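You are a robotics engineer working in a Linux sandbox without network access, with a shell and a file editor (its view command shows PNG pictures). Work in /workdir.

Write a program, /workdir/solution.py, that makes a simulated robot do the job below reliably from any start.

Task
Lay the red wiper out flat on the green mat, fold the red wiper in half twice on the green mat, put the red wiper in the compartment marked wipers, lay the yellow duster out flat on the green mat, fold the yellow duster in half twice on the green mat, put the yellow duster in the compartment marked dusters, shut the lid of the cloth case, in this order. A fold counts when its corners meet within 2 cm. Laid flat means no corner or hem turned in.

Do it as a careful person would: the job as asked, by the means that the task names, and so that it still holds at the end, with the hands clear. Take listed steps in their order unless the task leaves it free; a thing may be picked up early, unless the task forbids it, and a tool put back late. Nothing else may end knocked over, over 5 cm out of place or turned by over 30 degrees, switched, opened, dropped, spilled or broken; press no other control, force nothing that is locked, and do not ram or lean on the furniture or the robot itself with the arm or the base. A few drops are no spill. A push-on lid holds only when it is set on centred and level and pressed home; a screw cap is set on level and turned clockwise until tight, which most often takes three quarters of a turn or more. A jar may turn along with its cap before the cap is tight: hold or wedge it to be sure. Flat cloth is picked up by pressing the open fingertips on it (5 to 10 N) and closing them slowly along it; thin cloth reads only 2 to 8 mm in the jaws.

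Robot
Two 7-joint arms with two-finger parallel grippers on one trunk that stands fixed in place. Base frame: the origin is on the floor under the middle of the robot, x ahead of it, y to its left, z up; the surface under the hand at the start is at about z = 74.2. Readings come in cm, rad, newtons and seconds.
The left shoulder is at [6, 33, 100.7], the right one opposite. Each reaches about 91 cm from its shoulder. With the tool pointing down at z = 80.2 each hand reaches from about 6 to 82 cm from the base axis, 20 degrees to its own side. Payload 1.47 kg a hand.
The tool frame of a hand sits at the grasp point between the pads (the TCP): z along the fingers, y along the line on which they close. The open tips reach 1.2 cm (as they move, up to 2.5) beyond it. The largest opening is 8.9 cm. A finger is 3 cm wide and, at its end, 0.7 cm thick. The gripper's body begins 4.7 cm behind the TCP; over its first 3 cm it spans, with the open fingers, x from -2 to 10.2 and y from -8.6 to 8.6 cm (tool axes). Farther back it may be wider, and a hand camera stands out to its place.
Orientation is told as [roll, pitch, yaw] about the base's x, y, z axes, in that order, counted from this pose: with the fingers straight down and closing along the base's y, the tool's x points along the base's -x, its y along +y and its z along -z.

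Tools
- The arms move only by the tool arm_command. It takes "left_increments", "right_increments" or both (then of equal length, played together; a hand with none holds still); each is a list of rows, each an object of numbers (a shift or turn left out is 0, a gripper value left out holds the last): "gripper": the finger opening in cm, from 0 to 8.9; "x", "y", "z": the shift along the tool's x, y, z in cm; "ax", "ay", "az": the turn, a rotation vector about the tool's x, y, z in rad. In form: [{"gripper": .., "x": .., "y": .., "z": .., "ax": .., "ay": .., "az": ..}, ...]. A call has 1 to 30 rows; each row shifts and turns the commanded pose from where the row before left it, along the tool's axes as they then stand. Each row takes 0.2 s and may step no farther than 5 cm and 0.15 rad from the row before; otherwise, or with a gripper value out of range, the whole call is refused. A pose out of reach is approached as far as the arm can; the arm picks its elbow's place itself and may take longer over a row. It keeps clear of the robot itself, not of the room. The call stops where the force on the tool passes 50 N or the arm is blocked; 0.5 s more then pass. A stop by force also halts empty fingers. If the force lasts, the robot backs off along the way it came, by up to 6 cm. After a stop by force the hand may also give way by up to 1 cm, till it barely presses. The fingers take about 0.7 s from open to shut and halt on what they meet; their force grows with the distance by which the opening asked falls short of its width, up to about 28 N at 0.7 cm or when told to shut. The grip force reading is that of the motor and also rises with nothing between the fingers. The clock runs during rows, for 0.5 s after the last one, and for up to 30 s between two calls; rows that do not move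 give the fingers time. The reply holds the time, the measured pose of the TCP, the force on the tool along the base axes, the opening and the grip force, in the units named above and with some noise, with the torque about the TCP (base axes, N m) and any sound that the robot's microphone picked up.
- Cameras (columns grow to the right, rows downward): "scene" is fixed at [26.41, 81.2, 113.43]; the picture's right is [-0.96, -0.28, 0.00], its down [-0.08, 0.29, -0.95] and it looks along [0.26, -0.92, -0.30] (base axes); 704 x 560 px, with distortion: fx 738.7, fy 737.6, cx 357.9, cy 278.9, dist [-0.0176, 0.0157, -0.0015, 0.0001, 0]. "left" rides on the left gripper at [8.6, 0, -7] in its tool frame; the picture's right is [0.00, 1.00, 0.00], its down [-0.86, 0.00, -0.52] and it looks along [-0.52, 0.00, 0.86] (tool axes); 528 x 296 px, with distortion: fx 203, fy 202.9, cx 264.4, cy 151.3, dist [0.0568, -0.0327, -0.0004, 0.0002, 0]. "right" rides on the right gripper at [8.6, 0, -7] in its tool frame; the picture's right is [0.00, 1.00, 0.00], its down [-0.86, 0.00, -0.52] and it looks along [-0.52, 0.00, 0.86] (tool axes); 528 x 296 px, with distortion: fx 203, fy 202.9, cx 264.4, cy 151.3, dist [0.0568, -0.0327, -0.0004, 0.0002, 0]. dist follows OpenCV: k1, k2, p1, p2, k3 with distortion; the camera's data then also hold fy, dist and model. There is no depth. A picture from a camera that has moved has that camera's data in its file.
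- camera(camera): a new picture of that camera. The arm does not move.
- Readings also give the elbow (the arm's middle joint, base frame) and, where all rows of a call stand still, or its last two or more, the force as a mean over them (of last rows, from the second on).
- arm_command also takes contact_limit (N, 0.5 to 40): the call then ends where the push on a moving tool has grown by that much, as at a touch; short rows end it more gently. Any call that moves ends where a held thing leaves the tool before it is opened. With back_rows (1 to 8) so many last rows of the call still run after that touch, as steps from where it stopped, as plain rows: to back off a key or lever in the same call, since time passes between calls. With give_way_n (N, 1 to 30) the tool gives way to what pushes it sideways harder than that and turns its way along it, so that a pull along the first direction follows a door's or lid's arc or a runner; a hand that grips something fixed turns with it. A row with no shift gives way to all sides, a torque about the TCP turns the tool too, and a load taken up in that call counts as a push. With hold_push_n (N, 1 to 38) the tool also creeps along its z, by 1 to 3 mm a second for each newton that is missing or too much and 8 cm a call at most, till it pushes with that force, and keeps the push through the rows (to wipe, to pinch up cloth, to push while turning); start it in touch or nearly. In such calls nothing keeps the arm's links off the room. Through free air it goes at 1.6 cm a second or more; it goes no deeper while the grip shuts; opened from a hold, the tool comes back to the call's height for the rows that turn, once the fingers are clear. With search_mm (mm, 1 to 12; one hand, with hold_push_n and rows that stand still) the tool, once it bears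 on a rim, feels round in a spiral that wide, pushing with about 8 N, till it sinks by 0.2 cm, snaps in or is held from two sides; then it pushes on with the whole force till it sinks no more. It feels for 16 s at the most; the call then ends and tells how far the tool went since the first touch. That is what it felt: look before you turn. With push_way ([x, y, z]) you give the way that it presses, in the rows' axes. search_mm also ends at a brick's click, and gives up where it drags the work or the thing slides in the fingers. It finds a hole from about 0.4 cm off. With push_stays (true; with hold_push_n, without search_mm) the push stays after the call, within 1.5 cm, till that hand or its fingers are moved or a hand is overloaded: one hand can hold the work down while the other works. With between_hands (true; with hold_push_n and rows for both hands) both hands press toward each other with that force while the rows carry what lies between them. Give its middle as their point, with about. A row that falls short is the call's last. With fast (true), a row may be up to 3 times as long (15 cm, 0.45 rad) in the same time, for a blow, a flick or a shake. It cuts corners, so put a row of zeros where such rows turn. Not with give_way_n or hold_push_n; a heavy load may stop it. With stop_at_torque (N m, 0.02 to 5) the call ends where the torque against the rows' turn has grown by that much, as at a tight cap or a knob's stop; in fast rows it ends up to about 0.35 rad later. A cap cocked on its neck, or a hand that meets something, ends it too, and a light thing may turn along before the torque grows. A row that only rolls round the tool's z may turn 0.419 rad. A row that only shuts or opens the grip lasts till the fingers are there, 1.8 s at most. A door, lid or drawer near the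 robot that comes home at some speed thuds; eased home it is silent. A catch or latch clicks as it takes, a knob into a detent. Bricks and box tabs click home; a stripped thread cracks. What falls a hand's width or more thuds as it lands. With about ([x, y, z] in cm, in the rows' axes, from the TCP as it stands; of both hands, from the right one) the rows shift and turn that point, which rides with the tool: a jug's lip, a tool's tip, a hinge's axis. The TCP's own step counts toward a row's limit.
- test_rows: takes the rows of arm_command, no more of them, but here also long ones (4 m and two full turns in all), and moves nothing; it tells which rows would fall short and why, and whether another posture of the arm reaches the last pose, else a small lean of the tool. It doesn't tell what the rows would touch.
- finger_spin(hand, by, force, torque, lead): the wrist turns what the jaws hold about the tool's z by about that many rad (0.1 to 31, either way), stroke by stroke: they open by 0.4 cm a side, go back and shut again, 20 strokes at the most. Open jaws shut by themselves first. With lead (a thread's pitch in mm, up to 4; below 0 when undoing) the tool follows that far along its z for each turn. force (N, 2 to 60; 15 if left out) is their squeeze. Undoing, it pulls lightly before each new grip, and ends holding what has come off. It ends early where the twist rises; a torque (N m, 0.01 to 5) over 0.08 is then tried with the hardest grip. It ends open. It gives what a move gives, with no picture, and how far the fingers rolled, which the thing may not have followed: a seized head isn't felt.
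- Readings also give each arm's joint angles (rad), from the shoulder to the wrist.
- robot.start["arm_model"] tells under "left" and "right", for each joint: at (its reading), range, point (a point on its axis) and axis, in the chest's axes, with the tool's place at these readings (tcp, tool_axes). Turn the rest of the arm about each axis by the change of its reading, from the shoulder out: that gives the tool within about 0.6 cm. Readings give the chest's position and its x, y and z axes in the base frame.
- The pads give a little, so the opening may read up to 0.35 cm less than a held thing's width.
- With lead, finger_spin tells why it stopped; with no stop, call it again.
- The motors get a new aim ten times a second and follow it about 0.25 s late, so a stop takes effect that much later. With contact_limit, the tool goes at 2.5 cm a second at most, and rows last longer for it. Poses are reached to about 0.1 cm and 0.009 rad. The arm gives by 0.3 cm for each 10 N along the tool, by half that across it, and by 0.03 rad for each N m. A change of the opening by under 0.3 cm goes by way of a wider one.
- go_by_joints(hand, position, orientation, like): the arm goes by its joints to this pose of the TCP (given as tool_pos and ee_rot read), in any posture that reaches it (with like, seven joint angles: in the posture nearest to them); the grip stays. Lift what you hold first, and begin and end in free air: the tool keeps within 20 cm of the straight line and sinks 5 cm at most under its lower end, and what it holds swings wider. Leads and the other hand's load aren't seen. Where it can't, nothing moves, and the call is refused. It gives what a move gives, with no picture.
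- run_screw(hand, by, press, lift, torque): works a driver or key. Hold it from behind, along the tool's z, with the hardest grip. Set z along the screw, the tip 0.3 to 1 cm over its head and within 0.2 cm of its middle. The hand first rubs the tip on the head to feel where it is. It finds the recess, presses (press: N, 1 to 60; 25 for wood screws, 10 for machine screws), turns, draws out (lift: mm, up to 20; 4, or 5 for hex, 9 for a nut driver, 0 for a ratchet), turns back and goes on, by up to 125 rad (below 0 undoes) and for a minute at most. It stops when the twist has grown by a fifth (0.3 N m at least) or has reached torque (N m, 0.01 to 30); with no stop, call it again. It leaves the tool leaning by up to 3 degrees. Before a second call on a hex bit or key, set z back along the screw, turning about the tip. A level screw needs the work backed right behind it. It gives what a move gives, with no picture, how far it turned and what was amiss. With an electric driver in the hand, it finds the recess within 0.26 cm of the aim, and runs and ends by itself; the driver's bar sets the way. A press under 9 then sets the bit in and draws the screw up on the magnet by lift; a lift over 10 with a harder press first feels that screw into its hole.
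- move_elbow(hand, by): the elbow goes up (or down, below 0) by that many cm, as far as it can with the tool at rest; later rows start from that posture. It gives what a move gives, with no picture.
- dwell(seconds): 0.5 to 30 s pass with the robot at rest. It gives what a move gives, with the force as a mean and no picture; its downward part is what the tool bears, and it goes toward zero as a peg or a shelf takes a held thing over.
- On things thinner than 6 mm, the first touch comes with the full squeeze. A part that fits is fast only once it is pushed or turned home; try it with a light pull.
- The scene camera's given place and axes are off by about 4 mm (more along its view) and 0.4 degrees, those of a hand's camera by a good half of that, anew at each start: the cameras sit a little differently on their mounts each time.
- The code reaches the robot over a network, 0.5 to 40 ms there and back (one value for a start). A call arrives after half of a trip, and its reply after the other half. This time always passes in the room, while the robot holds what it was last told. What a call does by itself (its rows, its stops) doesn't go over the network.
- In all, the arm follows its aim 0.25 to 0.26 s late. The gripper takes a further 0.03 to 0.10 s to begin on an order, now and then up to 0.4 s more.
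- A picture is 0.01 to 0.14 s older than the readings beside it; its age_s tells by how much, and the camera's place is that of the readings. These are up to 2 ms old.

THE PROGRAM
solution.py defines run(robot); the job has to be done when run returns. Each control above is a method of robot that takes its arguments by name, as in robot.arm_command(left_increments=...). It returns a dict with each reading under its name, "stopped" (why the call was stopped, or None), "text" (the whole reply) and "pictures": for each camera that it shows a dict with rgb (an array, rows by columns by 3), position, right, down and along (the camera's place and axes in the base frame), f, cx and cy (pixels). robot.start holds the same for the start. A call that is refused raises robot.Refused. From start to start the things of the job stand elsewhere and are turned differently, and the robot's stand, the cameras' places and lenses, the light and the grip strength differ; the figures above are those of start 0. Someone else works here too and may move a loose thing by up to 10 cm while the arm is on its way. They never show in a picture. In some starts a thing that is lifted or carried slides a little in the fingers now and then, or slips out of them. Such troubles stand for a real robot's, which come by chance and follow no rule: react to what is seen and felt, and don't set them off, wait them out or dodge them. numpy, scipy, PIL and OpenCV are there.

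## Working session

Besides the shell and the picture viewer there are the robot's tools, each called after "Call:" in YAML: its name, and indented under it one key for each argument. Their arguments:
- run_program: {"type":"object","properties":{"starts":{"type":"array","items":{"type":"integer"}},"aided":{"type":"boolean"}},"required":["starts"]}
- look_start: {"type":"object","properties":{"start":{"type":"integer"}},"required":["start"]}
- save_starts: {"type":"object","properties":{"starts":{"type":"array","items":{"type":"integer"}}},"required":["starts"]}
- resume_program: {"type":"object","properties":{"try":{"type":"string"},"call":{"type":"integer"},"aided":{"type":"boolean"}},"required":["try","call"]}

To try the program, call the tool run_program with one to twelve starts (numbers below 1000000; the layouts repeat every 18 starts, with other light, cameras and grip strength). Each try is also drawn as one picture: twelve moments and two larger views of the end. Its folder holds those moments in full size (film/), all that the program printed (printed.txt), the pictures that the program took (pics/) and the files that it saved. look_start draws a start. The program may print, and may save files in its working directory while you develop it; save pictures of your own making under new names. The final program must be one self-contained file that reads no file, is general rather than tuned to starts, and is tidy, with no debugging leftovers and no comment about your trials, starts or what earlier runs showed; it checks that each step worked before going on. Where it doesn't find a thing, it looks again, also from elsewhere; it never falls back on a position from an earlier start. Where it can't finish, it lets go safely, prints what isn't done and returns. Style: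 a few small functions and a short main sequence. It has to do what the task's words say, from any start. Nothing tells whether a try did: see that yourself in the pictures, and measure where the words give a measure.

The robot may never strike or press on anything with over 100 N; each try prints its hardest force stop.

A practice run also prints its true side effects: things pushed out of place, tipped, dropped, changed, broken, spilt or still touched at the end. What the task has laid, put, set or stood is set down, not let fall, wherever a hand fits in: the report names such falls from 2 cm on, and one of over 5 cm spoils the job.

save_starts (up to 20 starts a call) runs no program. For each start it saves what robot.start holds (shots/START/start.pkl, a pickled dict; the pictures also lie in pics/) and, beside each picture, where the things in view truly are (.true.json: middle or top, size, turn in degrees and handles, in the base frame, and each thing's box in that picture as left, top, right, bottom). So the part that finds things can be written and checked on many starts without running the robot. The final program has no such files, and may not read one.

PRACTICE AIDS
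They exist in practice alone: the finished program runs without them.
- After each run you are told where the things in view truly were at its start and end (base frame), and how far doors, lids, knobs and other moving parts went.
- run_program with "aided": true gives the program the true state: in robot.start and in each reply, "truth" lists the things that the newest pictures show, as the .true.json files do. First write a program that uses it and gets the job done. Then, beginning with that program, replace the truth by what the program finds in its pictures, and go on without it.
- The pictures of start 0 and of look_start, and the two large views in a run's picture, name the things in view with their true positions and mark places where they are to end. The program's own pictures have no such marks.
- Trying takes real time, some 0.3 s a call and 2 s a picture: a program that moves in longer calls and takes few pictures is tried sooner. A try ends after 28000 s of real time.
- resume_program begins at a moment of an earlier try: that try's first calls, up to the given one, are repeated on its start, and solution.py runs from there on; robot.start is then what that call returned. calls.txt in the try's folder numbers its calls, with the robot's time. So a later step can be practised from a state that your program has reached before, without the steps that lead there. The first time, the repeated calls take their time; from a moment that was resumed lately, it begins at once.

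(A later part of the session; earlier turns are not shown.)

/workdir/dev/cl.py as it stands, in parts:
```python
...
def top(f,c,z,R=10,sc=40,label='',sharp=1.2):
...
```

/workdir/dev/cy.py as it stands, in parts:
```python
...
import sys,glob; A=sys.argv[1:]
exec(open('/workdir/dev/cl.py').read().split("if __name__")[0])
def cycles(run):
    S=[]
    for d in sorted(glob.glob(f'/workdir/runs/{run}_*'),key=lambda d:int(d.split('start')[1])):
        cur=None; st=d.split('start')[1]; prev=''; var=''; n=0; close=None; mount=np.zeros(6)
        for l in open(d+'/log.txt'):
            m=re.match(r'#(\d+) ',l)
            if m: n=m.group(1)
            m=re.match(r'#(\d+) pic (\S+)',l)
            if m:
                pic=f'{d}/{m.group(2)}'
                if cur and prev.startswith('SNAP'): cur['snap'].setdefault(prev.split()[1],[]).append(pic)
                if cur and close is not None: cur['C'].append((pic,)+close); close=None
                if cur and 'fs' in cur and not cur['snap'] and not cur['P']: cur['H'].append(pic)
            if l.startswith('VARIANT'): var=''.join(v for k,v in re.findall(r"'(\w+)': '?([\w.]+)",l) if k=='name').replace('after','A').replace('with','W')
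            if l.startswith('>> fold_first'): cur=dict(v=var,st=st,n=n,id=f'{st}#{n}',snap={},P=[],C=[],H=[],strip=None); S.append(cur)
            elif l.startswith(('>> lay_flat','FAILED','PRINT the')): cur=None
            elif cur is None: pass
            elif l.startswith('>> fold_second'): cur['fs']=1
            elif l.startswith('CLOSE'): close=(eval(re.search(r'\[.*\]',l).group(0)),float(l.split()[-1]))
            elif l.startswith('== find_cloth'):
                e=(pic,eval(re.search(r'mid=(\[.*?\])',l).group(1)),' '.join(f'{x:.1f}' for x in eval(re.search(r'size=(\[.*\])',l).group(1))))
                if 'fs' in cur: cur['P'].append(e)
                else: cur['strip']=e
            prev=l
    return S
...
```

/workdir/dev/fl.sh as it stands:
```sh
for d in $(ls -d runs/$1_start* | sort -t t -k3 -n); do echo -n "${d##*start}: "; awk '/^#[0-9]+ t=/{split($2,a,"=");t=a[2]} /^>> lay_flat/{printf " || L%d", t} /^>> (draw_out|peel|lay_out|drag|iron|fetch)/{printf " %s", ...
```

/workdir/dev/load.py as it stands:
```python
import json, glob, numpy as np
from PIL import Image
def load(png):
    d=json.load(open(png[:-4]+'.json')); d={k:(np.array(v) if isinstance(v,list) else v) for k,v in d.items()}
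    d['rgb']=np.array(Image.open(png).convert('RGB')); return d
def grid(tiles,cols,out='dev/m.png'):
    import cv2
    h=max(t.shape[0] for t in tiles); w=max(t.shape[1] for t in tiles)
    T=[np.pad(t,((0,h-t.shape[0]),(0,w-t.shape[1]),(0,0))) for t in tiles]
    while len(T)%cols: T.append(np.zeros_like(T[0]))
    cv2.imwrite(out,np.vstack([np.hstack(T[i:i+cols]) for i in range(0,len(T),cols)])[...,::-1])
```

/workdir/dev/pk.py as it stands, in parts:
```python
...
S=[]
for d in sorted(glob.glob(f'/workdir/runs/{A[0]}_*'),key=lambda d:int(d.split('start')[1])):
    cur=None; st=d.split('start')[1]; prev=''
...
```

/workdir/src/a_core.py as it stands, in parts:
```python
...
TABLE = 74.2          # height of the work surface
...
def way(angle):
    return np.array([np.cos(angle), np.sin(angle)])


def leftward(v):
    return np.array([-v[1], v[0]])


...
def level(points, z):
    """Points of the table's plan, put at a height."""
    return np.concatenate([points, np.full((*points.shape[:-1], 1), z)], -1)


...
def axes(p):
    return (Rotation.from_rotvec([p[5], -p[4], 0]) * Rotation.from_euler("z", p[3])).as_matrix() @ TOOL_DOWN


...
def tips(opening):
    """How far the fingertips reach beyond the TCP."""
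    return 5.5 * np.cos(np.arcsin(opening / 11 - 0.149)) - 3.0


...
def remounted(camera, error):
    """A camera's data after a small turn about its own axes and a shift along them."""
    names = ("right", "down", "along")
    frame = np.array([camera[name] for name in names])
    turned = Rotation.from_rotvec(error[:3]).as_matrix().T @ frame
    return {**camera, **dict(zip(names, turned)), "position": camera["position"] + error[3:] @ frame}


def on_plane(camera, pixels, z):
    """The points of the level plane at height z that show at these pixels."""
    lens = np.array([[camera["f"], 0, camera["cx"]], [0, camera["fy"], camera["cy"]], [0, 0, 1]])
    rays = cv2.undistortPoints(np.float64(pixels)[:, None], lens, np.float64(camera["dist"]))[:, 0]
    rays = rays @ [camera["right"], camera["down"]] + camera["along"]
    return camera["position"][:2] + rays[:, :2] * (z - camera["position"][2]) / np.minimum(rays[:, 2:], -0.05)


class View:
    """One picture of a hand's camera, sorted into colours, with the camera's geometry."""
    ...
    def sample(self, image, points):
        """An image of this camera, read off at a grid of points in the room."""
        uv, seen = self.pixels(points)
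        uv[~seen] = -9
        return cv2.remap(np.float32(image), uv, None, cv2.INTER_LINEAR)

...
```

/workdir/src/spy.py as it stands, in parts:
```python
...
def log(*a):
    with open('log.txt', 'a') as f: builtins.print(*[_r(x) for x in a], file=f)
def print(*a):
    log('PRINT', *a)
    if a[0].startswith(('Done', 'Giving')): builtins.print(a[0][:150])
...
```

View /workdir/dev/m1.png

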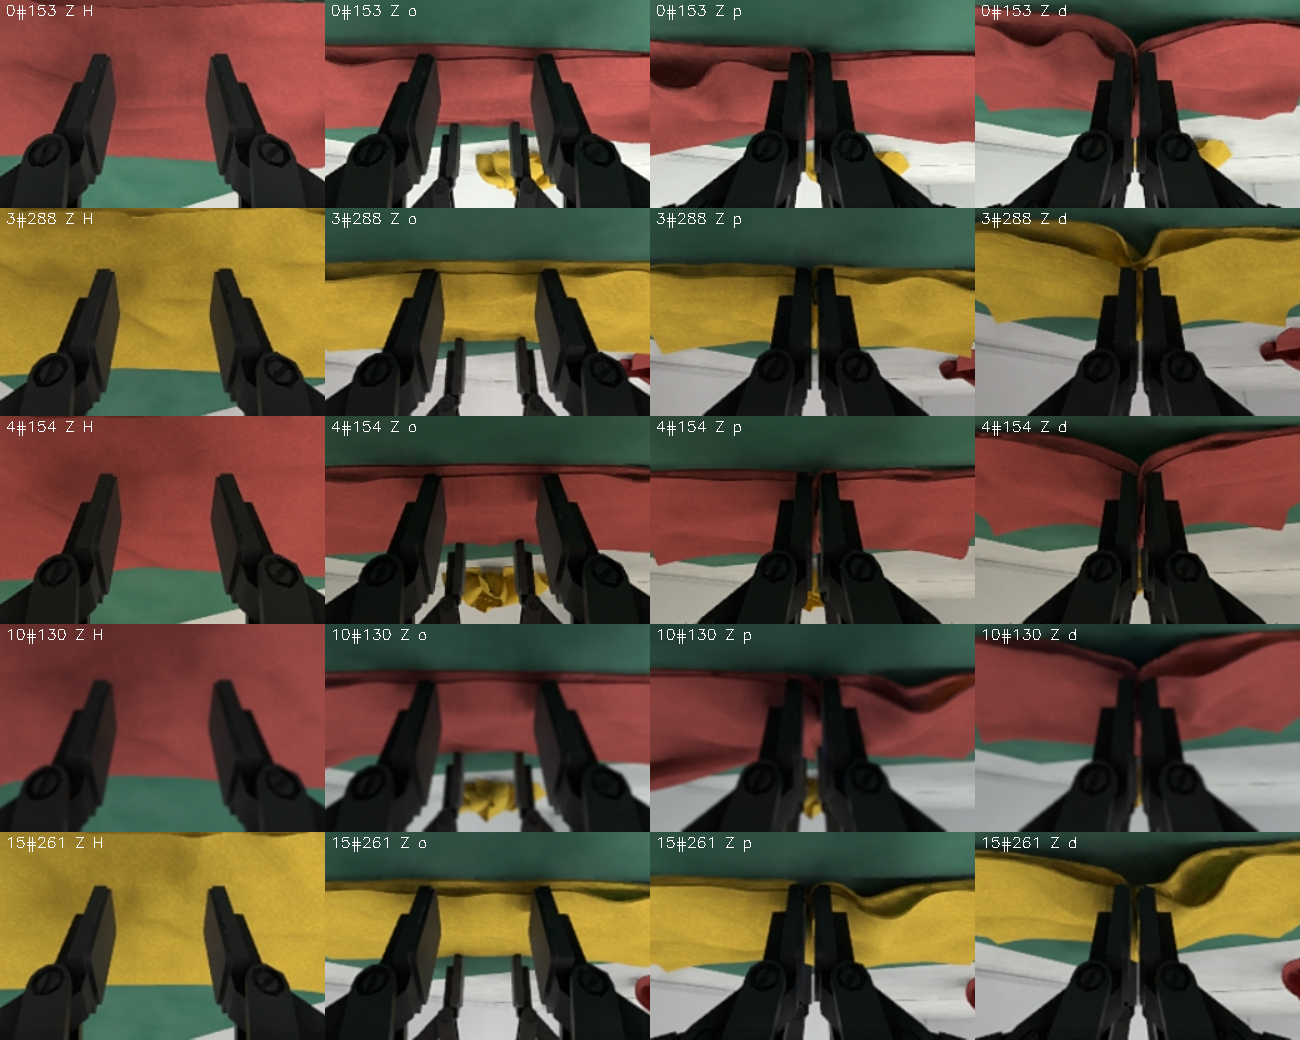

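View /workdir/dev/m2.png

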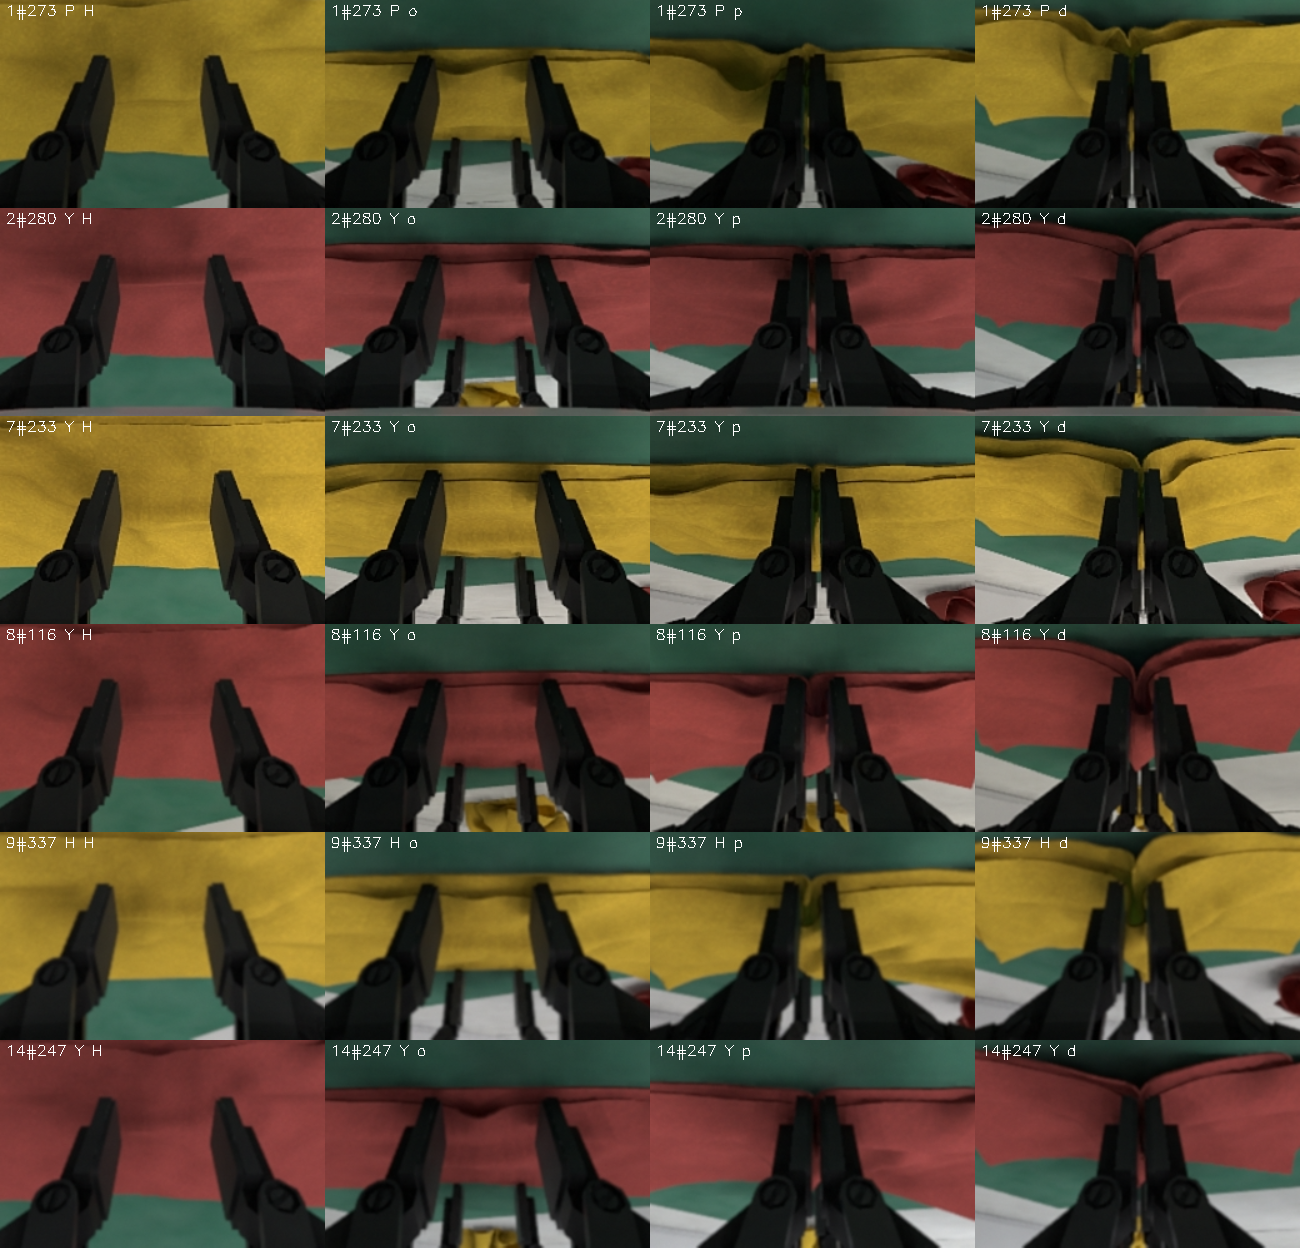

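```bash
cd /workdir; cat dev/cl.py | head -40; grep -n -A3 -B8 "SNAP o" runs/030_start3/log.txt | cut -c1-220 | head -60
```

```text
# cl.py COLS R SC spec...   spec = run_start:sel  sel = comma list of indices into find_cloth results, or step name (first find_cloth(s) after step), 'all'
import sys,re
sys.path.insert(0,'/workdir/dev'); exec(open('/workdir/dev/load.py').read()); exec(open('/workdir/src/a_core.py').read())
def top(f,c,z,R=10,sc=40,label='',sharp=1.2):
    v=View(load(f)); s=np.arange(R,-R,-1/sc)
    P=np.dstack([c[0]+s[:,None]+0*s[None],c[1]+s[None]+0*s[:,None],np.full((len(s),len(s)),z)])
    im=np.dstack([v.sample(v.camera['rgb'][...,i],P) for i in range(3)])
    g=im.mean(-1,keepdims=True); im=im+sharp*(g-cv2.GaussianBlur(g,(0,0),sc*.4)[...,None])
    im=np.uint8(np.clip(im,0,255)).copy()
    for k in range(0,int(2*R),2): cv2.line(im,(int(k*sc),0),(int(k*sc),6),(255,255,255));cv2.line(im,(0,int(k*sc)),(6,int(k*sc)),(255,255,255))
    cv2.putText(im,label,(10,22),0,.5,(255,255,255))
    return im
def finds(run):
    out=[];step=''
    for l in open(f'/workdir/runs/{run}/log.txt'):
        m=re.match(r'#(\d+) pic (\S+)',l)
        if m: n,pic=m.groups()
        if l.startswith('>>'): step=l.split()[1]
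        if l.startswith('== find_cloth'):
            m=re.search(r'mid=\[(.*?), (.*?)\].*flaw=(.*)',l); out.append((step,n,f'/workdir/runs/{run}/{pic}',(float(m.group(1)),float(m.group(2))),m.group(3)))
    return out
if __name__=='__main__':
    cols,R,sc=int(sys.argv[1]),float(sys.argv[2]),float(sys.argv[3]); tiles=[]
    for spec in sys.argv[4:]:
        run,sel=spec.split(':'); run=run.replace('_','_start'); F=finds(run)
        for k in sel.split(','):
            L=F if k=='all' else [F[int(k)]] if re.match(r'-?\d+$',k) else F[slice(*[int(x) if x else None for x in k.split('~')])] if '~' in k else [f for f in F if f[0]==k]
            for step,n,pic,c,flaw in L: tiles.append(top(pic,c,TABLE+(0.6 if R<13 else .3),R,sc,f'{run} #{n} {step} {flaw}'))
    grid(tiles,cols,'/workdir/dev/m.png')
196-#164 t=374.1 real=955  r:[45.15,-13.43,76.79] f=[-0.3,-1.5,5.6] w=4.43 q=[-0.3,0.4,0.7,2.3,-0.5,0.6,2.9] ez=127 
197-#165 t=375.0 real=959  r:[45.07,-13.35,78.55] f=[0.0,0.5,-0.1] w=4.43 q=[-0.3,0.3,0.8,2.4,-0.4,0.6,2.8] ez=128 
198-#166 t=375.9 real=959  r:[45.16,-13.35,80.7] f=[-0.5,0.1,0.4] w=4.43 q=[-0.4,0.2,0.8,2.3,-0.3,0.6,2.8] ez=128 
199-#167 pic pics/203_right.png [45.16, -13.35, 80.7, 1.07, -0.0, 0.0] 4.43
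200-HEMS 0.15 1.38
201-#168 t=380.1 real=964  l:[50.37,-3.55,80.64] f=[-0.6,0.9,-0.4] w=4.36 q=[0.4,0.6,0.3,1.8,-0.2,0.8,1.9] ez=123 r:[44.08,-15.44,80.7] f=[-0.2,-0.4,-0.4] w=4.43 q=[-0.9,0.1,1.3,2.6,0.4,0.2,2.0] ez=130 
202-#169 t=381.0 real=966  l:[50.58,-3.35,78.56] f=[0.5,1.3,-0.9] w=4.36 q=[0.4,0.6,0.3,1.8,-0.2,0.8,1.9] ez=122 r:[43.99,-15.44,78.7] f=[0.9,1.0,-0.7] w=4.43 q=[-0.7,0.2,1.1,2.7,0.3,0.1,2.1] ez=129 
203-#170 t=382.1 real=969  l:[50.5,-3.36,77.12] f=[0.7,1.2,-0.2] w=4.36 q=[0.5,0.6,0.3,1.8,-0.2,0.8,1.9] ez=122 r:[44.03,-15.43,77.36] f=[0.8,-0.5,-0.8] w=4.43 q=[-0.6,0.3,1.0,2.7,0.2,0.1,2.1] ez=128 
204:SNAP o
205-#171 pic pics/208_right.png [44.03, -15.43, 77.36, 1.07, 0.16, 0.31] 4.43
206-#172 t=391.1 real=1028  l:[50.44,-3.48,76.87] f=[-3.4,1.5,8.5] w=0.75 q=[0.5,0.6,0.3,1.8,-0.2,0.8,1.9] ez=122 r:[44.28,-15.25,77.15] f=[-1.8,-3.2,13.5] w=0.28 q=[-0.6,0.3,0.9,2.6,0.2,0.1,2.1] ez=128 
207-#173 t=391.8 real=1032  l:[50.44,-3.48,76.88] f=[-3.1,1.3,7.0] w=0.75 q=[0.5,0.6,0.3,1.8,-0.2,0.8,1.9] ez=122 r:[44.28,-15.25,77.16] f=[-1.5,-1.5,10.3] w=0.28 q=[-0.6,0.3,0.9,2.6,0.2,0.1,2.1] ez=128 
--
388-#318 t=686.8 real=2360  r:[45.13,-13.32,76.82] f=[0.8,1.4,4.5] w=4.39 q=[-0.1,0.3,0.5,2.4,-0.3,0.5,2.7] ez=127 
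389-#319 t=687.7 real=2365  r:[44.9,-13.54,78.46] f=[-0.1,0.2,0.0] w=4.39 q=[-0.1,0.2,0.5,2.4,-0.2,0.6,2.7] ez=128 
390-#320 t=688.6 real=2366  r:[45.18,-12.94,80.69] f=[0.9,-1.3,-1.2] w=4.39 q=[-0.1,0.2,0.6,2.3,-0.2,0.6,2.7] ez=128 
391-#321 pic pics/368_right.png [45.18, -12.94, 80.69, 1.07, -0.0, -0.01] 4.39
392-HEMS 0.5 0.85
393-#322 t=692.8 real=2373  l:[50.42,-3.27,80.49] f=[-1.0,-0.3,0.4] w=4.43 q=[0.6,0.5,0.1,1.8,-0.1,0.8,1.8] ez=123 r:[44.03,-15.1,80.73] f=[-0.2,0.5,-0.1] w=4.39 q=[-0.4,0.1,0.8,2.6,1.1,0.3,1.5] ez=130 
394-#323 t=693.7 real=2374  l:[50.46,-3.19,78.56] f=[0.2,-0.2,0.6] w=4.43 q=[0.6,0.6,0.1,1.8,-0.1,0.8,1.8] ez=122 r:[44.01,-15.2,78.9] f=[0.1,0.1,0.2] w=4.39 q=[-0.4,0.1,0.8,2.6,1.1,0.2,1.4] ez=129 
395-#324 t=695.1 real=2380  l:[50.43,-3.28,77.18] f=[0.7,0.1,0.3] w=4.43 q=[0.6,0.6,0.1,1.8,-0.1,0.7,1.8] ez=122 r:[44.03,-15.12,77.21] f=[-0.3,0.2,-0.1] w=4.39 q=[-0.4,0.2,0.9,2.6,1.1,0.1,1.4] ez=128 
396:SNAP o
397-#325 pic pics/372_right.png [44.03, -15.12, 77.21, 1.07, 0.21, 0.39] 4.39
398-#326 t=704.3 real=2449  l:[50.43,-3.4,76.88] f=[-2.9,1.9,9.1] w=0.68 q=[0.6,0.6,0.1,1.8,-0.1,0.7,1.8] ez=122 r:[43.92,-15.15,77.2] f=[0.3,-0.8,1.8] w=0.27 q=[-0.4,0.2,0.9,2.6,1.2,0.1,1.3] ez=128 
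399-#327 t=705.0 real=2456  l:[50.42,-3.38,76.89] f=[-1.2,0.6,5.3] w=0.71 q=[0.6,0.6,0.1,1.8,-0.1,0.7,1.8] ez=122 r:[43.96,-15.1,77.11] f=[-9.9,-12.6,25.4] w=0.27 q=[-0.4,0.3,0.9,2.6,1.2,0.1,1.3] ez=128 
```

```bash
cd /workdir; cat > dev/corner.py <<'E'
# corner.py RUN : the right finger's low corner against the hems, in the 'o' snaps
import sys,glob,json; A=sys.argv[1:]
exec(open('/workdir/dev/cl.py').read().split("if __name__")[0])
T=[]
for d in sorted(glob.glob(f'/workdir/runs/{A[0]}_*'),key=lambda d:int(d.split('start')[1])):
    L=open(d+'/log.txt').read().split('\n'); st=d.split('start')[1]; mount=np.zeros(6)
    for i,l in enumerate(L):
        if l.startswith('MOUNT'): mount=np.array(json.loads(re.search(r'\[.*?\]',l).group(0)))
        if l.startswith('VARIANT'): var=re.search(r"'name': '(\w+)",l).group(1)
        if l.startswith('HEMS'): hems=l
        if l=='SNAP o':
            m=re.match(r'#(\d+) pic (\S+) (\[.*\]) (\S+)',L[i+1]); p=np.array(eval(m.group(3))); w=float(m.group(4))
            v=View(remounted(load(f'{d}/{m.group(2)}'),mount)); F=axes(p)
            c=p[:3]+F@[1.5,0,tips(w)]; inw=way(p[3]); sc=45
            dep=np.arange(-1.5,2.5,1/sc); t=np.arange(-3.5,3.5,1/sc)
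            P=level(c[:2]+dep[:,None,None]*inw+t[:,None]*leftward(inw),TABLE+0.12)
            im=np.dstack([v.sample(v.camera['rgb'][...,k],P) for k in range(3)]); g=im.mean(-1,keepdims=True); im=im+1.2*(g-cv2.GaussianBlur(g,(0,0),sc*.3)[...,None])
            im=np.uint8(np.clip(im,0,255)).copy()
            for k in (-1,0,1,2): cv2.line(im,(0,int((k+1.5)*sc)),(30 if k==0 else 10,int((k+1.5)*sc)),(255,255,255))
            jaws=[x for x in L[i:i+60] if x.startswith('JAWS')][:1]
            fs=[re.findall(r'f=(\[.*?\])',x)[-1] for x in L[i+2:i+4]]; q=re.findall(r'q=(\[.*?\])',L[i+2])[-1]
            res=[x for x in L[i:i+90] if x.startswith('== find_cloth')][:1]
            print(st,m.group(1),var,hems,'cz=%.2f'%(c[2]-TABLE),fs,q,jaws,re.search(r'size=\[.*?\]',res[0]).group(0) if res else '')
            cv2.putText(im,f'{st}#{m.group(1)} {var} {hems[5:]} {jaws[0][5:] if jaws else ""}',(5,14),0,.45,(255,255,255)); T.append(im)
grid(T,5,'/workdir/dev/m.png')
E
python3 dev/corner.py 030
```

```text
0 184 Z HEMS 0.7 0.9 cz=0.40 ['[-0.5,-0.1,9.9]', '[-1.4,-0.6,10.3]'] [-0.4,0.4,0.7,2.4,0.4,0.0,2.0] ['JAWS [0.2, 0.31]'] size=[15.55, 15.52, 15.0, 14.79]
0 386 P HEMS 0.15 1.1 cz=0.37 ['[-2.2,-0.7,9.6]', '[-2.8,0.8,10.2]'] [0.0,0.3,0.4,2.4,0.5,0.2,2.0] ['JAWS [0.2, 0.3]'] size=[15.73, 15.56, 15.16, 15.2]
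1 298 P HEMS 0.25 0.95 cz=0.37 ['[1.4,3.3,3.7]', '[2.8,2.9,3.9]'] [-0.2,0.4,0.6,2.4,0.2,0.1,2.3] ['JAWS [0.22, 0.21]'] size=[16.72, 14.62, 14.88, 16.06]
2 305 Y HEMS 0.35 1.2 cz=0.42 ['[-0.7,-1.4,8.0]', '[-1.8,-0.3,7.1]'] [0.3,0.4,0.4,2.3,0.4,0.2,2.1] ['JAWS [0.2, 0.3]'] size=[14.79, 15.12, 14.83, 15.03]
3 171 H HEMS 0.15 1.38 cz=0.47 ['[-1.8,-3.2,13.5]', '[-1.5,-1.5,10.3]'] [-0.6,0.3,0.9,2.6,0.2,0.1,2.1] ['JAWS [0.21, 0.3]'] size=[14.99, 15.23, 14.99, 15.34]
3 325 Z HEMS 0.5 0.85 cz=0.27 ['[0.3,-0.8,1.8]', '[-9.9,-12.6,25.4]'] [-0.4,0.2,0.9,2.6,1.2,0.1,1.3] ['JAWS [0.26, 0.27]'] size=[16.7, 14.85, 14.27, 13.69]
4 179 Z HEMS 0.35 0.75 cz=0.37 ['[-3.3,-1.7,8.8]', '[-2.2,-0.7,7.8]'] [0.2,0.3,0.3,2.4,1.2,0.2,1.4] ['JAWS [0.21, 0.35]'] size=[15.25, 15.3, 15.36, 14.81]
7 129 P HEMS 0.15 1.2 cz=0.42 ['[-3.0,-0.3,8.9]', '[-2.6,-0.1,8.7]'] [-0.0,0.3,0.5,2.4,0.3,0.2,2.1] ['JAWS [0.2, 0.25]'] size=[13.74, 14.84, 14.79, 13.69]
7 264 Y HEMS 0.35 1.3 cz=0.33 ['[2.7,-1.2,8.6]', '[1.7,-1.6,9.0]'] [-0.1,0.4,0.5,2.4,0.3,0.1,2.1] ['JAWS [0.2, 0.22]'] size=[15.19, 15.63, 14.36, 15.38]
8 153 Y HEMS 0.6 0.95 cz=0.35 ['[0.9,0.0,3.5]', '[-1.8,-2.4,10.3]'] [0.1,0.3,0.4,2.4,0.6,0.2,1.9] ['JAWS [0.21, 1.13]'] size=[17.59, 14.71, 16.36, 14.55]
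9 362 H HEMS 0.2 1.45 cz=0.28 ['[0.8,-2.2,8.1]', '[-0.1,-2.3,8.8]'] [-0.0,0.4,0.4,2.4,0.4,0.2,2.1] ['JAWS [0.22, 1.07]'] size=[15.54, 14.49, 14.44, 8.58]
10 161 Z HEMS 0.05 0.6 cz=0.31 ['[0.3,-0.4,8.6]', '[-0.5,-0.2,8.3]'] [0.2,0.3,0.4,2.4,1.0,0.2,1.5] ['JAWS [0.2, 0.24]'] size=[15.0, 14.69, 14.68, 14.5]
13 211 P HEMS 0.72 0.87 cz=0.27 ['[1.4,-1.2,9.0]', '[0.8,-1.5,8.7]'] [0.1,0.4,0.4,2.2,0.3,0.2,2.2] ['JAWS [0.19, 0.26]'] size=[15.37, 14.84, 14.9, 16.72]
14 278 Y HEMS 0.65 1.13 cz=0.27 ['[-2.1,-0.6,8.7]', '[-2.1,0.3,9.0]'] [0.1,0.4,0.5,2.4,0.4,0.2,2.0] ['JAWS [0.22, 0.33]'] size=[15.0, 15.17, 14.88, 14.74]
14 414 H HEMS 0.7 0.95 cz=0.46 ['[-2.0,0.7,8.8]', '[-1.0,-0.3,9.6]'] [-0.1,0.4,0.6,2.4,0.1,0.2,2.3] ['JAWS [0.2, 0.26]'] size=[14.92, 14.82, 14.59, 14.75]
15 126 H HEMS 0.7 1.15 cz=0.35 ['[1.9,0.7,3.9]', '[2.1,1.3,3.7]'] [0.1,0.2,0.3,2.5,0.8,0.2,1.7] ['JAWS [0.19, 0.28]'] size=[15.25, 14.83, 14.74, 11.83]
15 286 Z HEMS 0.55 0.7 cz=0.35 ['[2.1,-3.0,9.4]', '[2.6,-2.1,9.6]'] [-0.7,0.4,0.9,2.6,-0.1,-0.0,2.4] ['JAWS [0.19, 0.37]'] size=[14.94, 15.17, 14.44, 14.72]
15 426 P HEMS 0.5 0.9 cz=0.37 ['[0.9,0.5,3.2]', '[1.2,0.8,3.6]'] [0.0,0.2,0.4,2.5,0.7,0.1,1.8] ['JAWS [0.19, 0.19]'] size=[17.29, 15.06, 14.39, 16.01]
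```

View /workdir/dev/m.png

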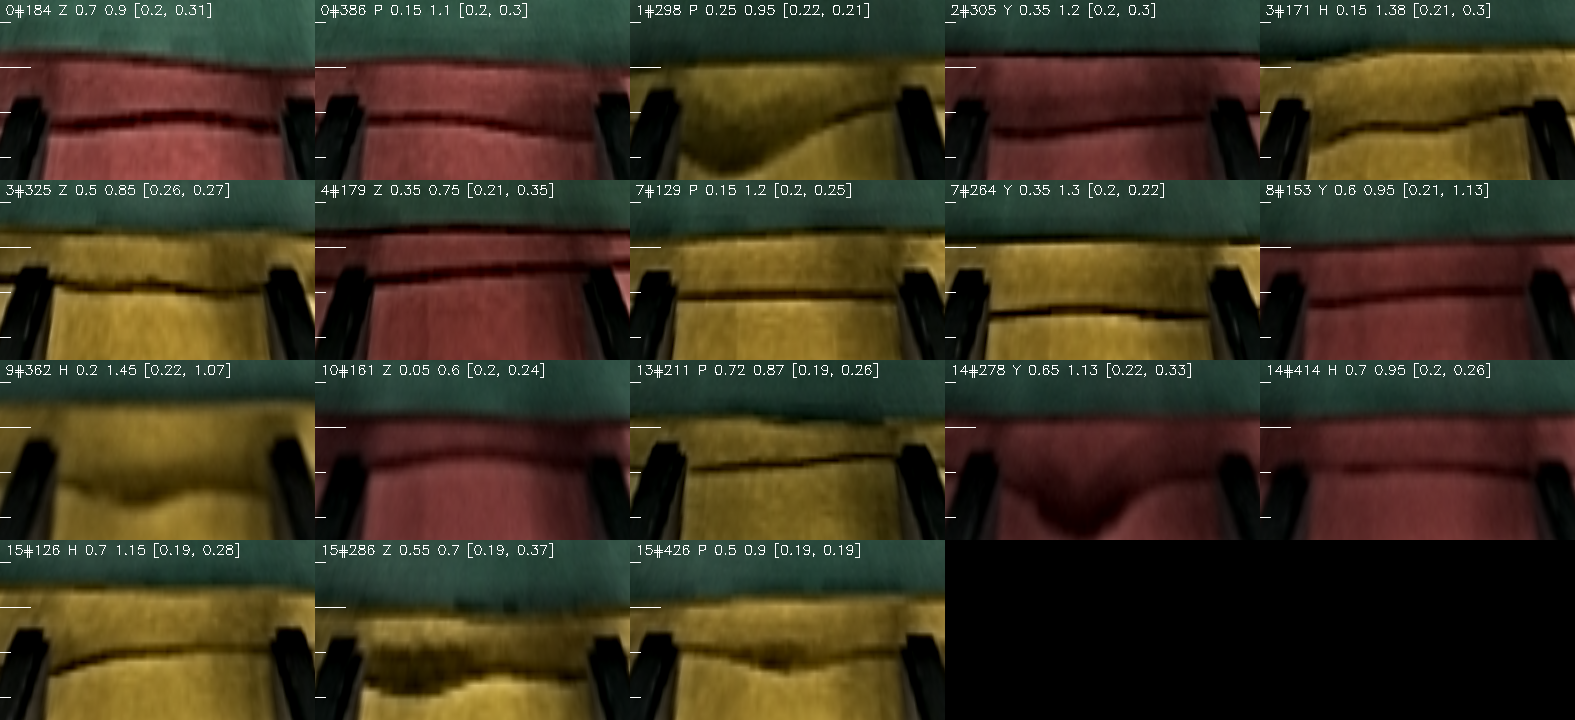

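```bash
cd /workdir; cat > dev/st.py <<'E'
import sys,glob,re,numpy as np
for run in sys.argv[1:]:
  for d in sorted(glob.glob(f'/workdir/runs/{run}_*'),key=lambda d:int(d.split('start')[1])):
    L=open(d+'/log.txt').read().split('\n'); st=d.split('start')[1]
    for i,l in enumerate(L):
        if l=='SNAP o':
            a,b,c=L[i-1],L[i+2],L[i+3]
            def g(x): return float(re.search(r't=(\S+)',x).group(1)),[np.array(eval(p)) for p in re.findall(r'[lr]:(\[.*?\])',x)],[eval(p) for p in re.findall(r'f=(\[.*?\])',x)],re.findall(r'w=(\S+)',x)
            (t0,p0,f0,_),(t1,p1,f1,w),(t2,p2,f2,_)=g(a),g(b),g(c)
            jaws=[x for x in L[i:i+60] if x.startswith('JAWS')][:1]
            print(run,st,a.split()[0],'dt=%.1f'%(t1-t0),'z0',[round(p[2],2) for p in p0],'z1',[round(p[2],2) for p in p1],'dxy',np.round(p1[-1]-p0[-1],2)[:2],'f0',[f[2] for f in f0],'f1',f1,w,jaws)
E
python3 dev/st.py 030 | sed 's/np.float64//g' | cut -c1-220; cat runs/030_start1/calls.txt | sed -n 297,300p | cut -c1-900
```

```text
030 0 #183 dt=10.6 z0 [(77.14), (77.34)] z1 [(76.89), (77.21)] dxy [0.38 0.41] f0 [0.8, 0.7] f1 [[0.5, 1.3, 9.0], [-0.5, -0.1, 9.9]] ['0.81', '0.31'] ['JAWS [0.2, 0.31]']
030 0 #385 dt=10.8 z0 [(77.1), (77.27)] z1 [(76.87), (77.09)] dxy [0.24 0.41] f0 [-0.9, 0.5] f1 [[-3.0, 2.5, 7.6], [-2.2, -0.7, 9.6]] ['0.79', '0.34'] ['JAWS [0.2, 0.3]']
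030 1 #297 dt=10.2 z0 [(76.97), (77.27)] z1 [(76.88), (77.17)] dxy [0.39 0.36] f0 [-0.8, 0.3] f1 [[1.1, -0.3, 8.3], [1.4, 3.3, 3.7]] ['0.82', '0.21'] ['JAWS [0.22, 0.21]']
030 2 #304 dt=6.4 z0 [(77.01), (77.32)] z1 [(76.88), (77.16)] dxy [0.2 0.3] f0 [-0.3, 0.5] f1 [[0.2, -0.2, 9.6], [-0.7, -1.4, 8.0]] ['0.61', '0.3'] ['JAWS [0.2, 0.3]']
030 3 #170 dt=9.0 z0 [(77.12), (77.36)] z1 [(76.87), (77.15)] dxy [0.25 0.18] f0 [-0.2, -0.8] f1 [[-3.4, 1.5, 8.5], [-1.8, -3.2, 13.5]] ['0.75', '0.28'] ['JAWS [0.21, 0.3]']
030 3 #324 dt=9.2 z0 [(77.18), (77.21)] z1 [(76.88), (77.2)] dxy [-0.11 -0.03] f0 [0.3, -0.1] f1 [[-2.9, 1.9, 9.1], [0.3, -0.8, 1.8]] ['0.68', '0.27'] ['JAWS [0.26, 0.27]']
030 4 #178 dt=10.5 z0 [(76.98), (77.31)] z1 [(76.9), (77.17)] dxy [0.   0.14] f0 [-0.3, 0.3] f1 [[-2.6, 2.3, 8.0], [-3.3, -1.7, 8.8]] ['0.76', '0.35'] ['JAWS [0.21, 0.35]']
030 7 #128 dt=9.3 z0 [(76.97), (77.31)] z1 [(76.89), (77.1)] dxy [0.08 0.25] f0 [-1.0, 0.2] f1 [[-0.4, -0.1, 8.3], [-3.0, -0.3, 8.9]] ['0.65', '0.46'] ['JAWS [0.2, 0.25]']
030 7 #263 dt=10.0 z0 [(77.2), (77.23)] z1 [(76.89), (77.16)] dxy [0.57 0.14] f0 [0.0, -0.1] f1 [[-1.2, 2.1, 8.0], [2.7, -1.2, 8.6]] ['0.8', '0.35'] ['JAWS [0.2, 0.22]']
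030 8 #152 dt=10.7 z0 [(77.09), (77.24)] z1 [(76.86), (77.2)] dxy [0.06 0.07] f0 [0.8, 0.3] f1 [[-0.2, 0.1, 9.2], [0.9, 0.0, 3.5]] ['0.84', '1.13'] ['JAWS [0.21, 1.13]']
030 9 #361 dt=9.3 z0 [(76.99), (77.18)] z1 [(76.87), (77.17)] dxy [0.52 0.03] f0 [-0.4, -0.7] f1 [[-0.5, 0.4, 8.9], [0.8, -2.2, 8.1]] ['0.83', '1.04'] ['JAWS [0.22, 1.07]']
030 10 #160 dt=8.9 z0 [(77.17), (77.26)] z1 [(76.89), (77.17)] dxy [0.29 0.39] f0 [0.2, -0.2] f1 [[-0.4, 0.5, 6.9], [0.3, -0.4, 8.6]] ['0.85', '0.8'] ['JAWS [0.2, 0.24]']
030 13 #210 dt=8.9 z0 [(77.06), (77.16)] z1 [(76.91), (77.17)] dxy [0.36 0.2 ] f0 [0.9, 1.1] f1 [[-3.2, 1.5, 8.2], [1.4, -1.2, 9.0]] ['0.79', '0.53'] ['JAWS [0.19, 0.26]']
030 14 #277 dt=4.4 z0 [(77.19), (77.17)] z1 [(76.89), (77.13)] dxy [0.14 0.28] f0 [0.5, 0.5] f1 [[1.3, -1.3, 7.7], [-2.1, -0.6, 8.7]] ['0.77', '0.33'] ['JAWS [0.22, 0.33]']
030 14 #413 dt=13.8 z0 [(77.1), (77.36)] z1 [(76.86), (77.16)] dxy [0.4  0.26] f0 [0.1, 0.0] f1 [[-0.1, 0.0, 8.3], [-2.0, 0.7, 8.8]] ['0.68', '0.33'] ['JAWS [0.2, 0.26]']
030 15 #125 dt=10.8 z0 [(77.09), (77.24)] z1 [(76.87), (77.18)] dxy [0.16 0.16] f0 [0.0, 0.1] f1 [[-1.4, 2.4, 10.9], [1.9, 0.7, 3.9]] ['0.57', '0.37'] ['JAWS [0.19, 0.28]']
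030 15 #285 dt=10.4 z0 [(76.93), (77.3)] z1 [(76.9), (77.19)] dxy [0.6  0.18] f0 [0.0, -0.1] f1 [[-3.2, 1.6, 10.2], [2.1, -3.0, 9.4]] ['0.8', '0.41'] ['JAWS [0.19, 0.37]']
030 15 #425 dt=10.4 z0 [(77.16), (77.27)] z1 [(76.93), (77.17)] dxy [0.03 0.  ] f0 [0.3, -0.6] f1 [[-4.8, 2.3, 8.3], [0.9, 0.5, 3.2]] ['0.63', '0.2'] ['JAWS [0.19, 0.19]']
297 662.8 s arm_command
298 663.1 s camera
299 673.0 s arm_command
300 673.7 s arm_command
```

```bash
cd /workdir; cat > dev/st2.py <<'E'
import sys,glob,re,numpy as np,collections
R=collections.defaultdict(list)
for run in sys.argv[1:]:
  for d in sorted(glob.glob(f'/workdir/runs/{run}_*'),key=lambda d:int(d.split('start')[1])):
    step='';prev=None
    for l in open(d+'/log.txt'):
        if l.startswith('>>'): step=l.split()[1]
        m=re.match(r'#(\d+) t=(\S+)',l)
        if not m: continue
        t=float(m.group(2)); H={h:(eval(p),eval(f),float(w)) for h,p,f,w in re.findall(r'([lr]):(\[.*?\]) f=(\[.*?\]) w=(\S+)',l)}
        if prev and all(h in prev[1] and prev[1][h][2]>3.5 and H[h][2]<1.3 and H[h][0][2]<77.6 for h in H) and H:
            R[step,len(H)].append([t-prev[0]]+[H[h][1][2] for h in H])
        prev=(t,H)
for k,v in R.items():
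    v=np.array(v); print(k,len(v),'dt',np.percentile(v[:,0],[0,10,50,90,100]).round(1),*[np.percentile(c,[0,10,25,50,90,100]).round(1) for c in v.T[1:]])
E
python3 dev/st2.py 030; python3 dev/st2.py 029
```

```text
('draw_out', 1) 133 dt [3.1 3.5 3.5 3.6 4.1] [ 6.   7.8  8.4  9.  10.1 12.3]
('lay_out', 2) 30 dt [3.5 3.5 3.5 3.6 4. ] [ 3.3  7.4  8.   8.7 10.3 12. ] [ 6.7  7.7  8.6  9.2 10.5 14. ]
('drag-y6', 2) 2 dt [3.5 3.5 3.6 3.6 3.6] [7.1 7.4 7.7 8.4 9.4 9.6] [3.4 3.8 4.5 5.6 7.3 7.7]
('fold_first', 2) 18 dt [ 4.5  8.6  9.2 10.3 10.5] [7.5 7.7 8.3 8.6 9.7 9.7] [6.7 7.3 7.4 8.1 8.9 9.2]
('fold_second', 2) 18 dt [ 4.4  8.1 10.1 10.8 13.8] [ 6.9  7.7  8.   8.3  9.8 10.9] [ 1.8  3.4  4.9  8.6  9.7 13.5]
('take_packet', 2) 10 dt [3.1 3.1 3.1 3.6 3.7] [ 6.5  7.   7.2  8.4 10.5 10.6] [ 6.6  7.8  8.3  9.1 10.5 10.9]
('peel', 1) 18 dt [3.5 3.5 3.5 3.6 3.6] [ 6.9  7.4  7.6  8.2  9.7 10.2]
('iron', 2) 1 dt [3.5 3.5 3.5 3.5 3.5] [6.2 6.2 6.2 6.2 6.2 6.2] [7. 7. 7. 7. 7. 7.]
('draw_out', 2) 1 dt [3.5 3.5 3.5 3.5 3.5] [7.2 7.2 7.2 7.2 7.2 7.2] [9.8 9.8 9.8 9.8 9.8 9.8]
('drag-y4', 2) 1 dt [3.6 3.6 3.6 3.6 3.6] [8.1 8.1 8.1 8.1 8.1 8.1] [8.2 8.2 8.2 8.2 8.2 8.2]
('drag-y8', 2) 1 dt [3.5 3.5 3.5 3.5 3.5] [6.9 6.9 6.9 6.9 6.9 6.9] [6.2 6.2 6.2 6.2 6.2 6.2]
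('drag-y9', 2) 1 dt [3.5 3.5 3.5 3.5 3.5] [8.7 8.7 8.7 8.7 8.7 8.7] [8.3 8.3 8.3 8.3 8.3 8.3]
('drag-x4', 2) 1 dt [3.6 3.6 3.6 3.6 3.6] [8.9 8.9 8.9 8.9 8.9 8.9] [6.2 6.2 6.2 6.2 6.2 6.2]
('drag+y6', 2) 1 dt [3.5 3.5 3.5 3.5 3.5] [5.8 5.8 5.8 5.8 5.8 5.8] [4.5 4.5 4.5 4.5 4.5 4.5]
('drag+x5', 2) 1 dt [3.6 3.6 3.6 3.6 3.6] [7.1 7.1 7.1 7.1 7.1 7.1] [5.1 5.1 5.1 5.1 5.1 5.1]
('drag-x9', 2) 1 dt [3.5 3.5 3.5 3.5 3.5] [7.9 7.9 7.9 7.9 7.9 7.9] [7.5 7.5 7.5 7.5 7.5 7.5]
('open_up', 1) 116 dt [3.4 3.5 3.5 3.8 4.1] [ 6.1  7.7  8.   8.6 10.3 10.8]
('lay_out', 2) 34 dt [3.5 3.5 3.5 3.6 4.1] [ 6.3  7.8  8.4  9.  11.2 15.4] [ 5.3  7.9  8.4 10.  11.3 12.7]
('fold_first', 2) 27 dt [ 8.4  8.5  8.8 10.6 15.1] [ 5.8  7.1  7.8  8.2  9.6 10.7] [ 7.4  7.7  7.9  8.6  9.5 10.8]
('fold_second', 2) 27 dt [ 5.5  7.5  8.7 10.3 10.5] [ 7.   7.8  8.   8.5  9.3 10.1] [ 6.8  7.9  8.   8.5  9.7 10.5]
('iron', 2) 13 dt [3.5 3.5 3.5 3.6 3.6] [ 6.1  6.5  7.2  7.9 12.7 16.7] [ 3.5  4.3  6.8  7.1 12.7 14.1]
('lay_flat', 2) 6 dt [3.5 3.5 3.6 3.8 4.1] [7.7 7.7 7.7 7.8 9.  9.6] [ 8.2  8.3  8.5  9.2 10.  10.1]
('take_packet', 2) 4 dt [3.1 3.1 3.1 3.3 3.3] [ 6.8  7.2  7.8  8.3  9.7 10.2] [ 6.9  7.7  8.9 10.4 11.3 11.3]
('drag-y4', 2) 1 dt [3.6 3.6 3.6 3.6 3.6] [12. 12. 12. 12. 12. 12.] [8.6 8.6 8.6 8.6 8.6 8.6]
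('drag+y3', 2) 2 dt [3.5 3.5 3.5 3.5 3.5] [ 6.4  8.1 10.6 14.9 21.7 23.4] [1.9 2.5 3.4 4.8 7.2 7.8]
('drag+y6', 2) 1 dt [4. 4. 4. 4. 4.] [8.4 8.4 8.4 8.4 8.4 8.4] [6.6 6.6 6.6 6.6 6.6 6.6]
('drag-y8', 2) 2 dt [3.5 3.5 3.5 3.5 3.5] [10.1 10.2 10.4 10.6 11.  11.1] [ 7.3  7.8  8.6 10.  12.1 12.6]
('drag+y4', 2) 1 dt [3.5 3.5 3.5 3.5 3.5] [7.9 7.9 7.9 7.9 7.9 7.9] [7.7 7.7 7.7 7.7 7.7 7.7]
('drag-y6', 2) 1 dt [3.5 3.5 3.5 3.5 3.5] [10.7 10.7 10.7 10.7 10.7 10.7] [2.4 2.4 2.4 2.4 2.4 2.4]
('drag-x4', 2) 1 dt [3.5 3.5 3.5 3.5 3.5] [8.5 8.5 8.5 8.5 8.5 8.5] [1.7 1.7 1.7 1.7 1.7 1.7]
('open_up', 2) 1 dt [3.5 3.5 3.5 3.5 3.5] [6.8 6.8 6.8 6.8 6.8 6.8] [7.6 7.6 7.6 7.6 7.6 7.6]
('drag-x10', 2) 1 dt [3.5 3.5 3.5 3.5 3.5] [9. 9. 9. 9. 9. 9.] [7.7 7.7 7.7 7.7 7.7 7.7]
```

```bash
cd /workdir; bash dev/fl.sh 030 | cut -c1-900; grep -n "def open_up" -A32 src_029/c_cloth.py | head -50
```

```text
0:  || L63(222) o!(260) o l(529) l(750) d(824) d(819) d(813) l(800) d(861) d(864) d(871) F352(448)(230)(225) || L496(218) p!(211) o!(262) o l(494) l(743) d(832) d(846) d(858) d(865) i(869) l(804) d(862) d(881) F810(452)(243)(239)(233)
1:  || L65(290) o!(271) o l(273) o l(261) o l(373) o(414) o l(295) o!(256) o l(264) o l(573) l(796) d(860) F611(441)(270) || L707(276) p!(234) o
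2:  || L99(235) o!(279) o l(337) o l(347) o(359) o l(419) o l(348) o l(438) l(412) l(560) l(782) d(853) F631(432)(218)(230) || L766(224) p!(208) o!(286) o
3:  || L66(267) o!(262) o l(334) o l(585) l(759) d(830) d(847) d(860) F324(443)(226)(223) || L473(224) p l(578) l(763) d(837) d(843) d(859) i(861) F628(436)(257) || L737(261) p!(296) o l(250) o!(268) o!(425)
4:  || L60(271) o!(282) o l(400) l(684) l(763) d(831) d(821) d(832) d(827) d(841) d(835) d(842) F342(426)(220)(216) || L480(219) p!(197) o l(290) o l(377) o l(510) l(634) o l(231) o
7:  || L58(258) o l(309) o l(667) l(790) d(869) F225(447)(249) || L325(258) p l(430) l(480) l(679) l(797) d(866) F507(448)(233)(238) || L634(233) p!(149) o!(196) o!(279) o
8:  || L67(241) o!(249) o l(531) l(770) d(847) d(862) d(870) F254(441)(243) || L367(240) p!(298) o l(378) o l(258) o l(383) l(397) o!(337) o!(268) o l(523) l(729) d(825) d(813) d(836) d(840) d(850) d(832) d(845) d(842)
9:  || L62(254) o!(226) o l(313) o l(318) o l(480) l(704) d(762) d(776) d(786) d(756) l(744) d(779) d(799) d(784) l(733) d(760) d(775) d(790) d(743) l(763) d(819) d(839) d(854) d(820) d(847) l(791) d(840) d(861) d(866) F763(451)(261) || L868(271) p!(304) o
10:  || L74(329) o!(171) o!(249) o l(526) l(769) d(849) i(851) F288(435)(218)(223) || L434(224) p!(197) o l(187) o l(345) o l(404) o l(182) o l(396) l(407)
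13:  || L85(266) o!(270) o l(301) o l(396) l(494) l(726) d(827) d(834) d(843) d(862) d(857) F404(443)(260) || L504(258) p!(257) o!(232) o l(350) o!(271) o l(200) o!(315) o!(272) o
14:  || L63(218) o!(195) o l(453) l(600) l(703) d(738) d(811) d(846) d(836) d(858) d(828) d(846) d(831) l(789) d(856) d(838) d(851) d(848) d(851) l(784) d(860) i(865) F560(438)(221)(227) || L694(219) p!(310) o l(621) l(761) d(860) F836(444)(219)(217)
15:  || L62(253) o!(268) o l(588) l(806) d(883) F210(453)(243) || L318(242) p!(267) o l(407) l(831) d(848) d(796) d(842) l(806) d(885) F561(455)(222)(223) || L686(223) p l(249) o l(515) l(784) d(852) d(871) F861(454)(268)
281:def open_up(rig, mat, colour, cloth, last_hold):
282-    """Draws the heap out over the mat by a tip, and takes a second hold at the widest point of its side."""
283-    corners = sorted(cloth.corners(), key=lambda c: 6 * abs(c.angle - np.pi / 2) - np.linalg.norm(c.point - last_hold))
284-    grasps = [g for c in corners for g in grasps_at("left", cloth.seat(c.point + 4.6 * c.inward, c.inward, 4.8), c.inward)
285-              if g.pose[0] + max(9, -12 * np.cos(g.pose[3])) < mat[0] + 33]
286-    if not grasps:
287-        fetch(rig, mat, cloth, PINCH_Z)
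288-        raise Trouble("the cloth was out of the left hand's reach")
289-    first, direction = grasps[0], way(0.7)
290-    end = np.array([64.5, np.clip(mat[1] + 15, 9, 14)])
291-    last_hold[:] = first.pose[:2]
292-    pick(rig, {"left": first}, 4.8)
293-    last_hold[:] = end
294-    heading = bearing(direction) + np.pi / 2
295-    track = [pose(end - 38 * s * direction, TABLE + TIP + 1.5 + 38.5 * s, heading) for s in (1, 0.75, 0.5, 0.25, 0)]
296-    rig.move({"left": [shifted(rig.where("left"), z=22)] + track}, 20, grip=0)
297-    check_hold(rig, ["left"])
298-    kite = Outline(rig.look_down(end - 20 * direction + [4, -10], 46), colour, TABLE + 0.3)
299-    options = []
300-    for corner in kite.corners(widest=2.8) if kite.found else []:
301-        apart, inward = np.linalg.norm(corner.point - end), kite.inward(corner.point, end)
302-        cost, pair = best_pair([Grasp(rig.where("left"), first.side)], grasps_at("right", kite.seat(corner.point, inward, PINCH), inward))
303-        if apart > 19 and pair:
304-            cost += abs(apart - 25) / 4 + 2 * abs(corner.angle - np.pi / 2) - abs(cross(direction, corner.point - end)) / 3
305-            options.append((cost, pair))
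306-    if not options:
307-        raise Trouble("the cloth offers no second hold")
308-    pair = cheapest(options)[1]
309-    pick(rig, {"right": pair["right"]})
310-    return pair
311-
312-
313-def trailing_side(cloth, ahead, holds):
```

```bash
cd /workdir; cat > dev/pk.py <<'E'
import sys,glob; A=sys.argv[1:]
exec(open('/workdir/dev/cl.py').read().split("if __name__")[0])
T=[]
for d in sorted(glob.glob(f'/workdir/runs/{A[0]}_*'),key=lambda d:int(d.split('start')[1])):
    L=open(d+'/log.txt').read().split('\n'); st=d.split('start')[1]
    for i,l in enumerate(L):
        if l=='>> '+A[1]:
            for j in range(i,min(i+30,len(L))):
                m=re.match(r'#(\d+) pic (\S+)',L[j])
                if m:
                    lp=[eval(re.search(r'l:(\[.*?\])',x).group(1)) for x in L[i:j] if ' l:[' in x][-1]
                    c=np.array(lp[:2])-[3,13]; im=top(f'{d}/{m.group(2)}',c,TABLE+.3,24,6.6,f'{st}#{m.group(1)} {L[j+1][:5]}')
                    cv2.circle(im,(int((24-13)*6.6),int((24-3)*6.6)),4,(255,255,255)); T.append(im); break
grid(T[:20],5,'/workdir/dev/m.png')
E
python3 dev/pk.py 030 peel
```

```text
(no output)
```

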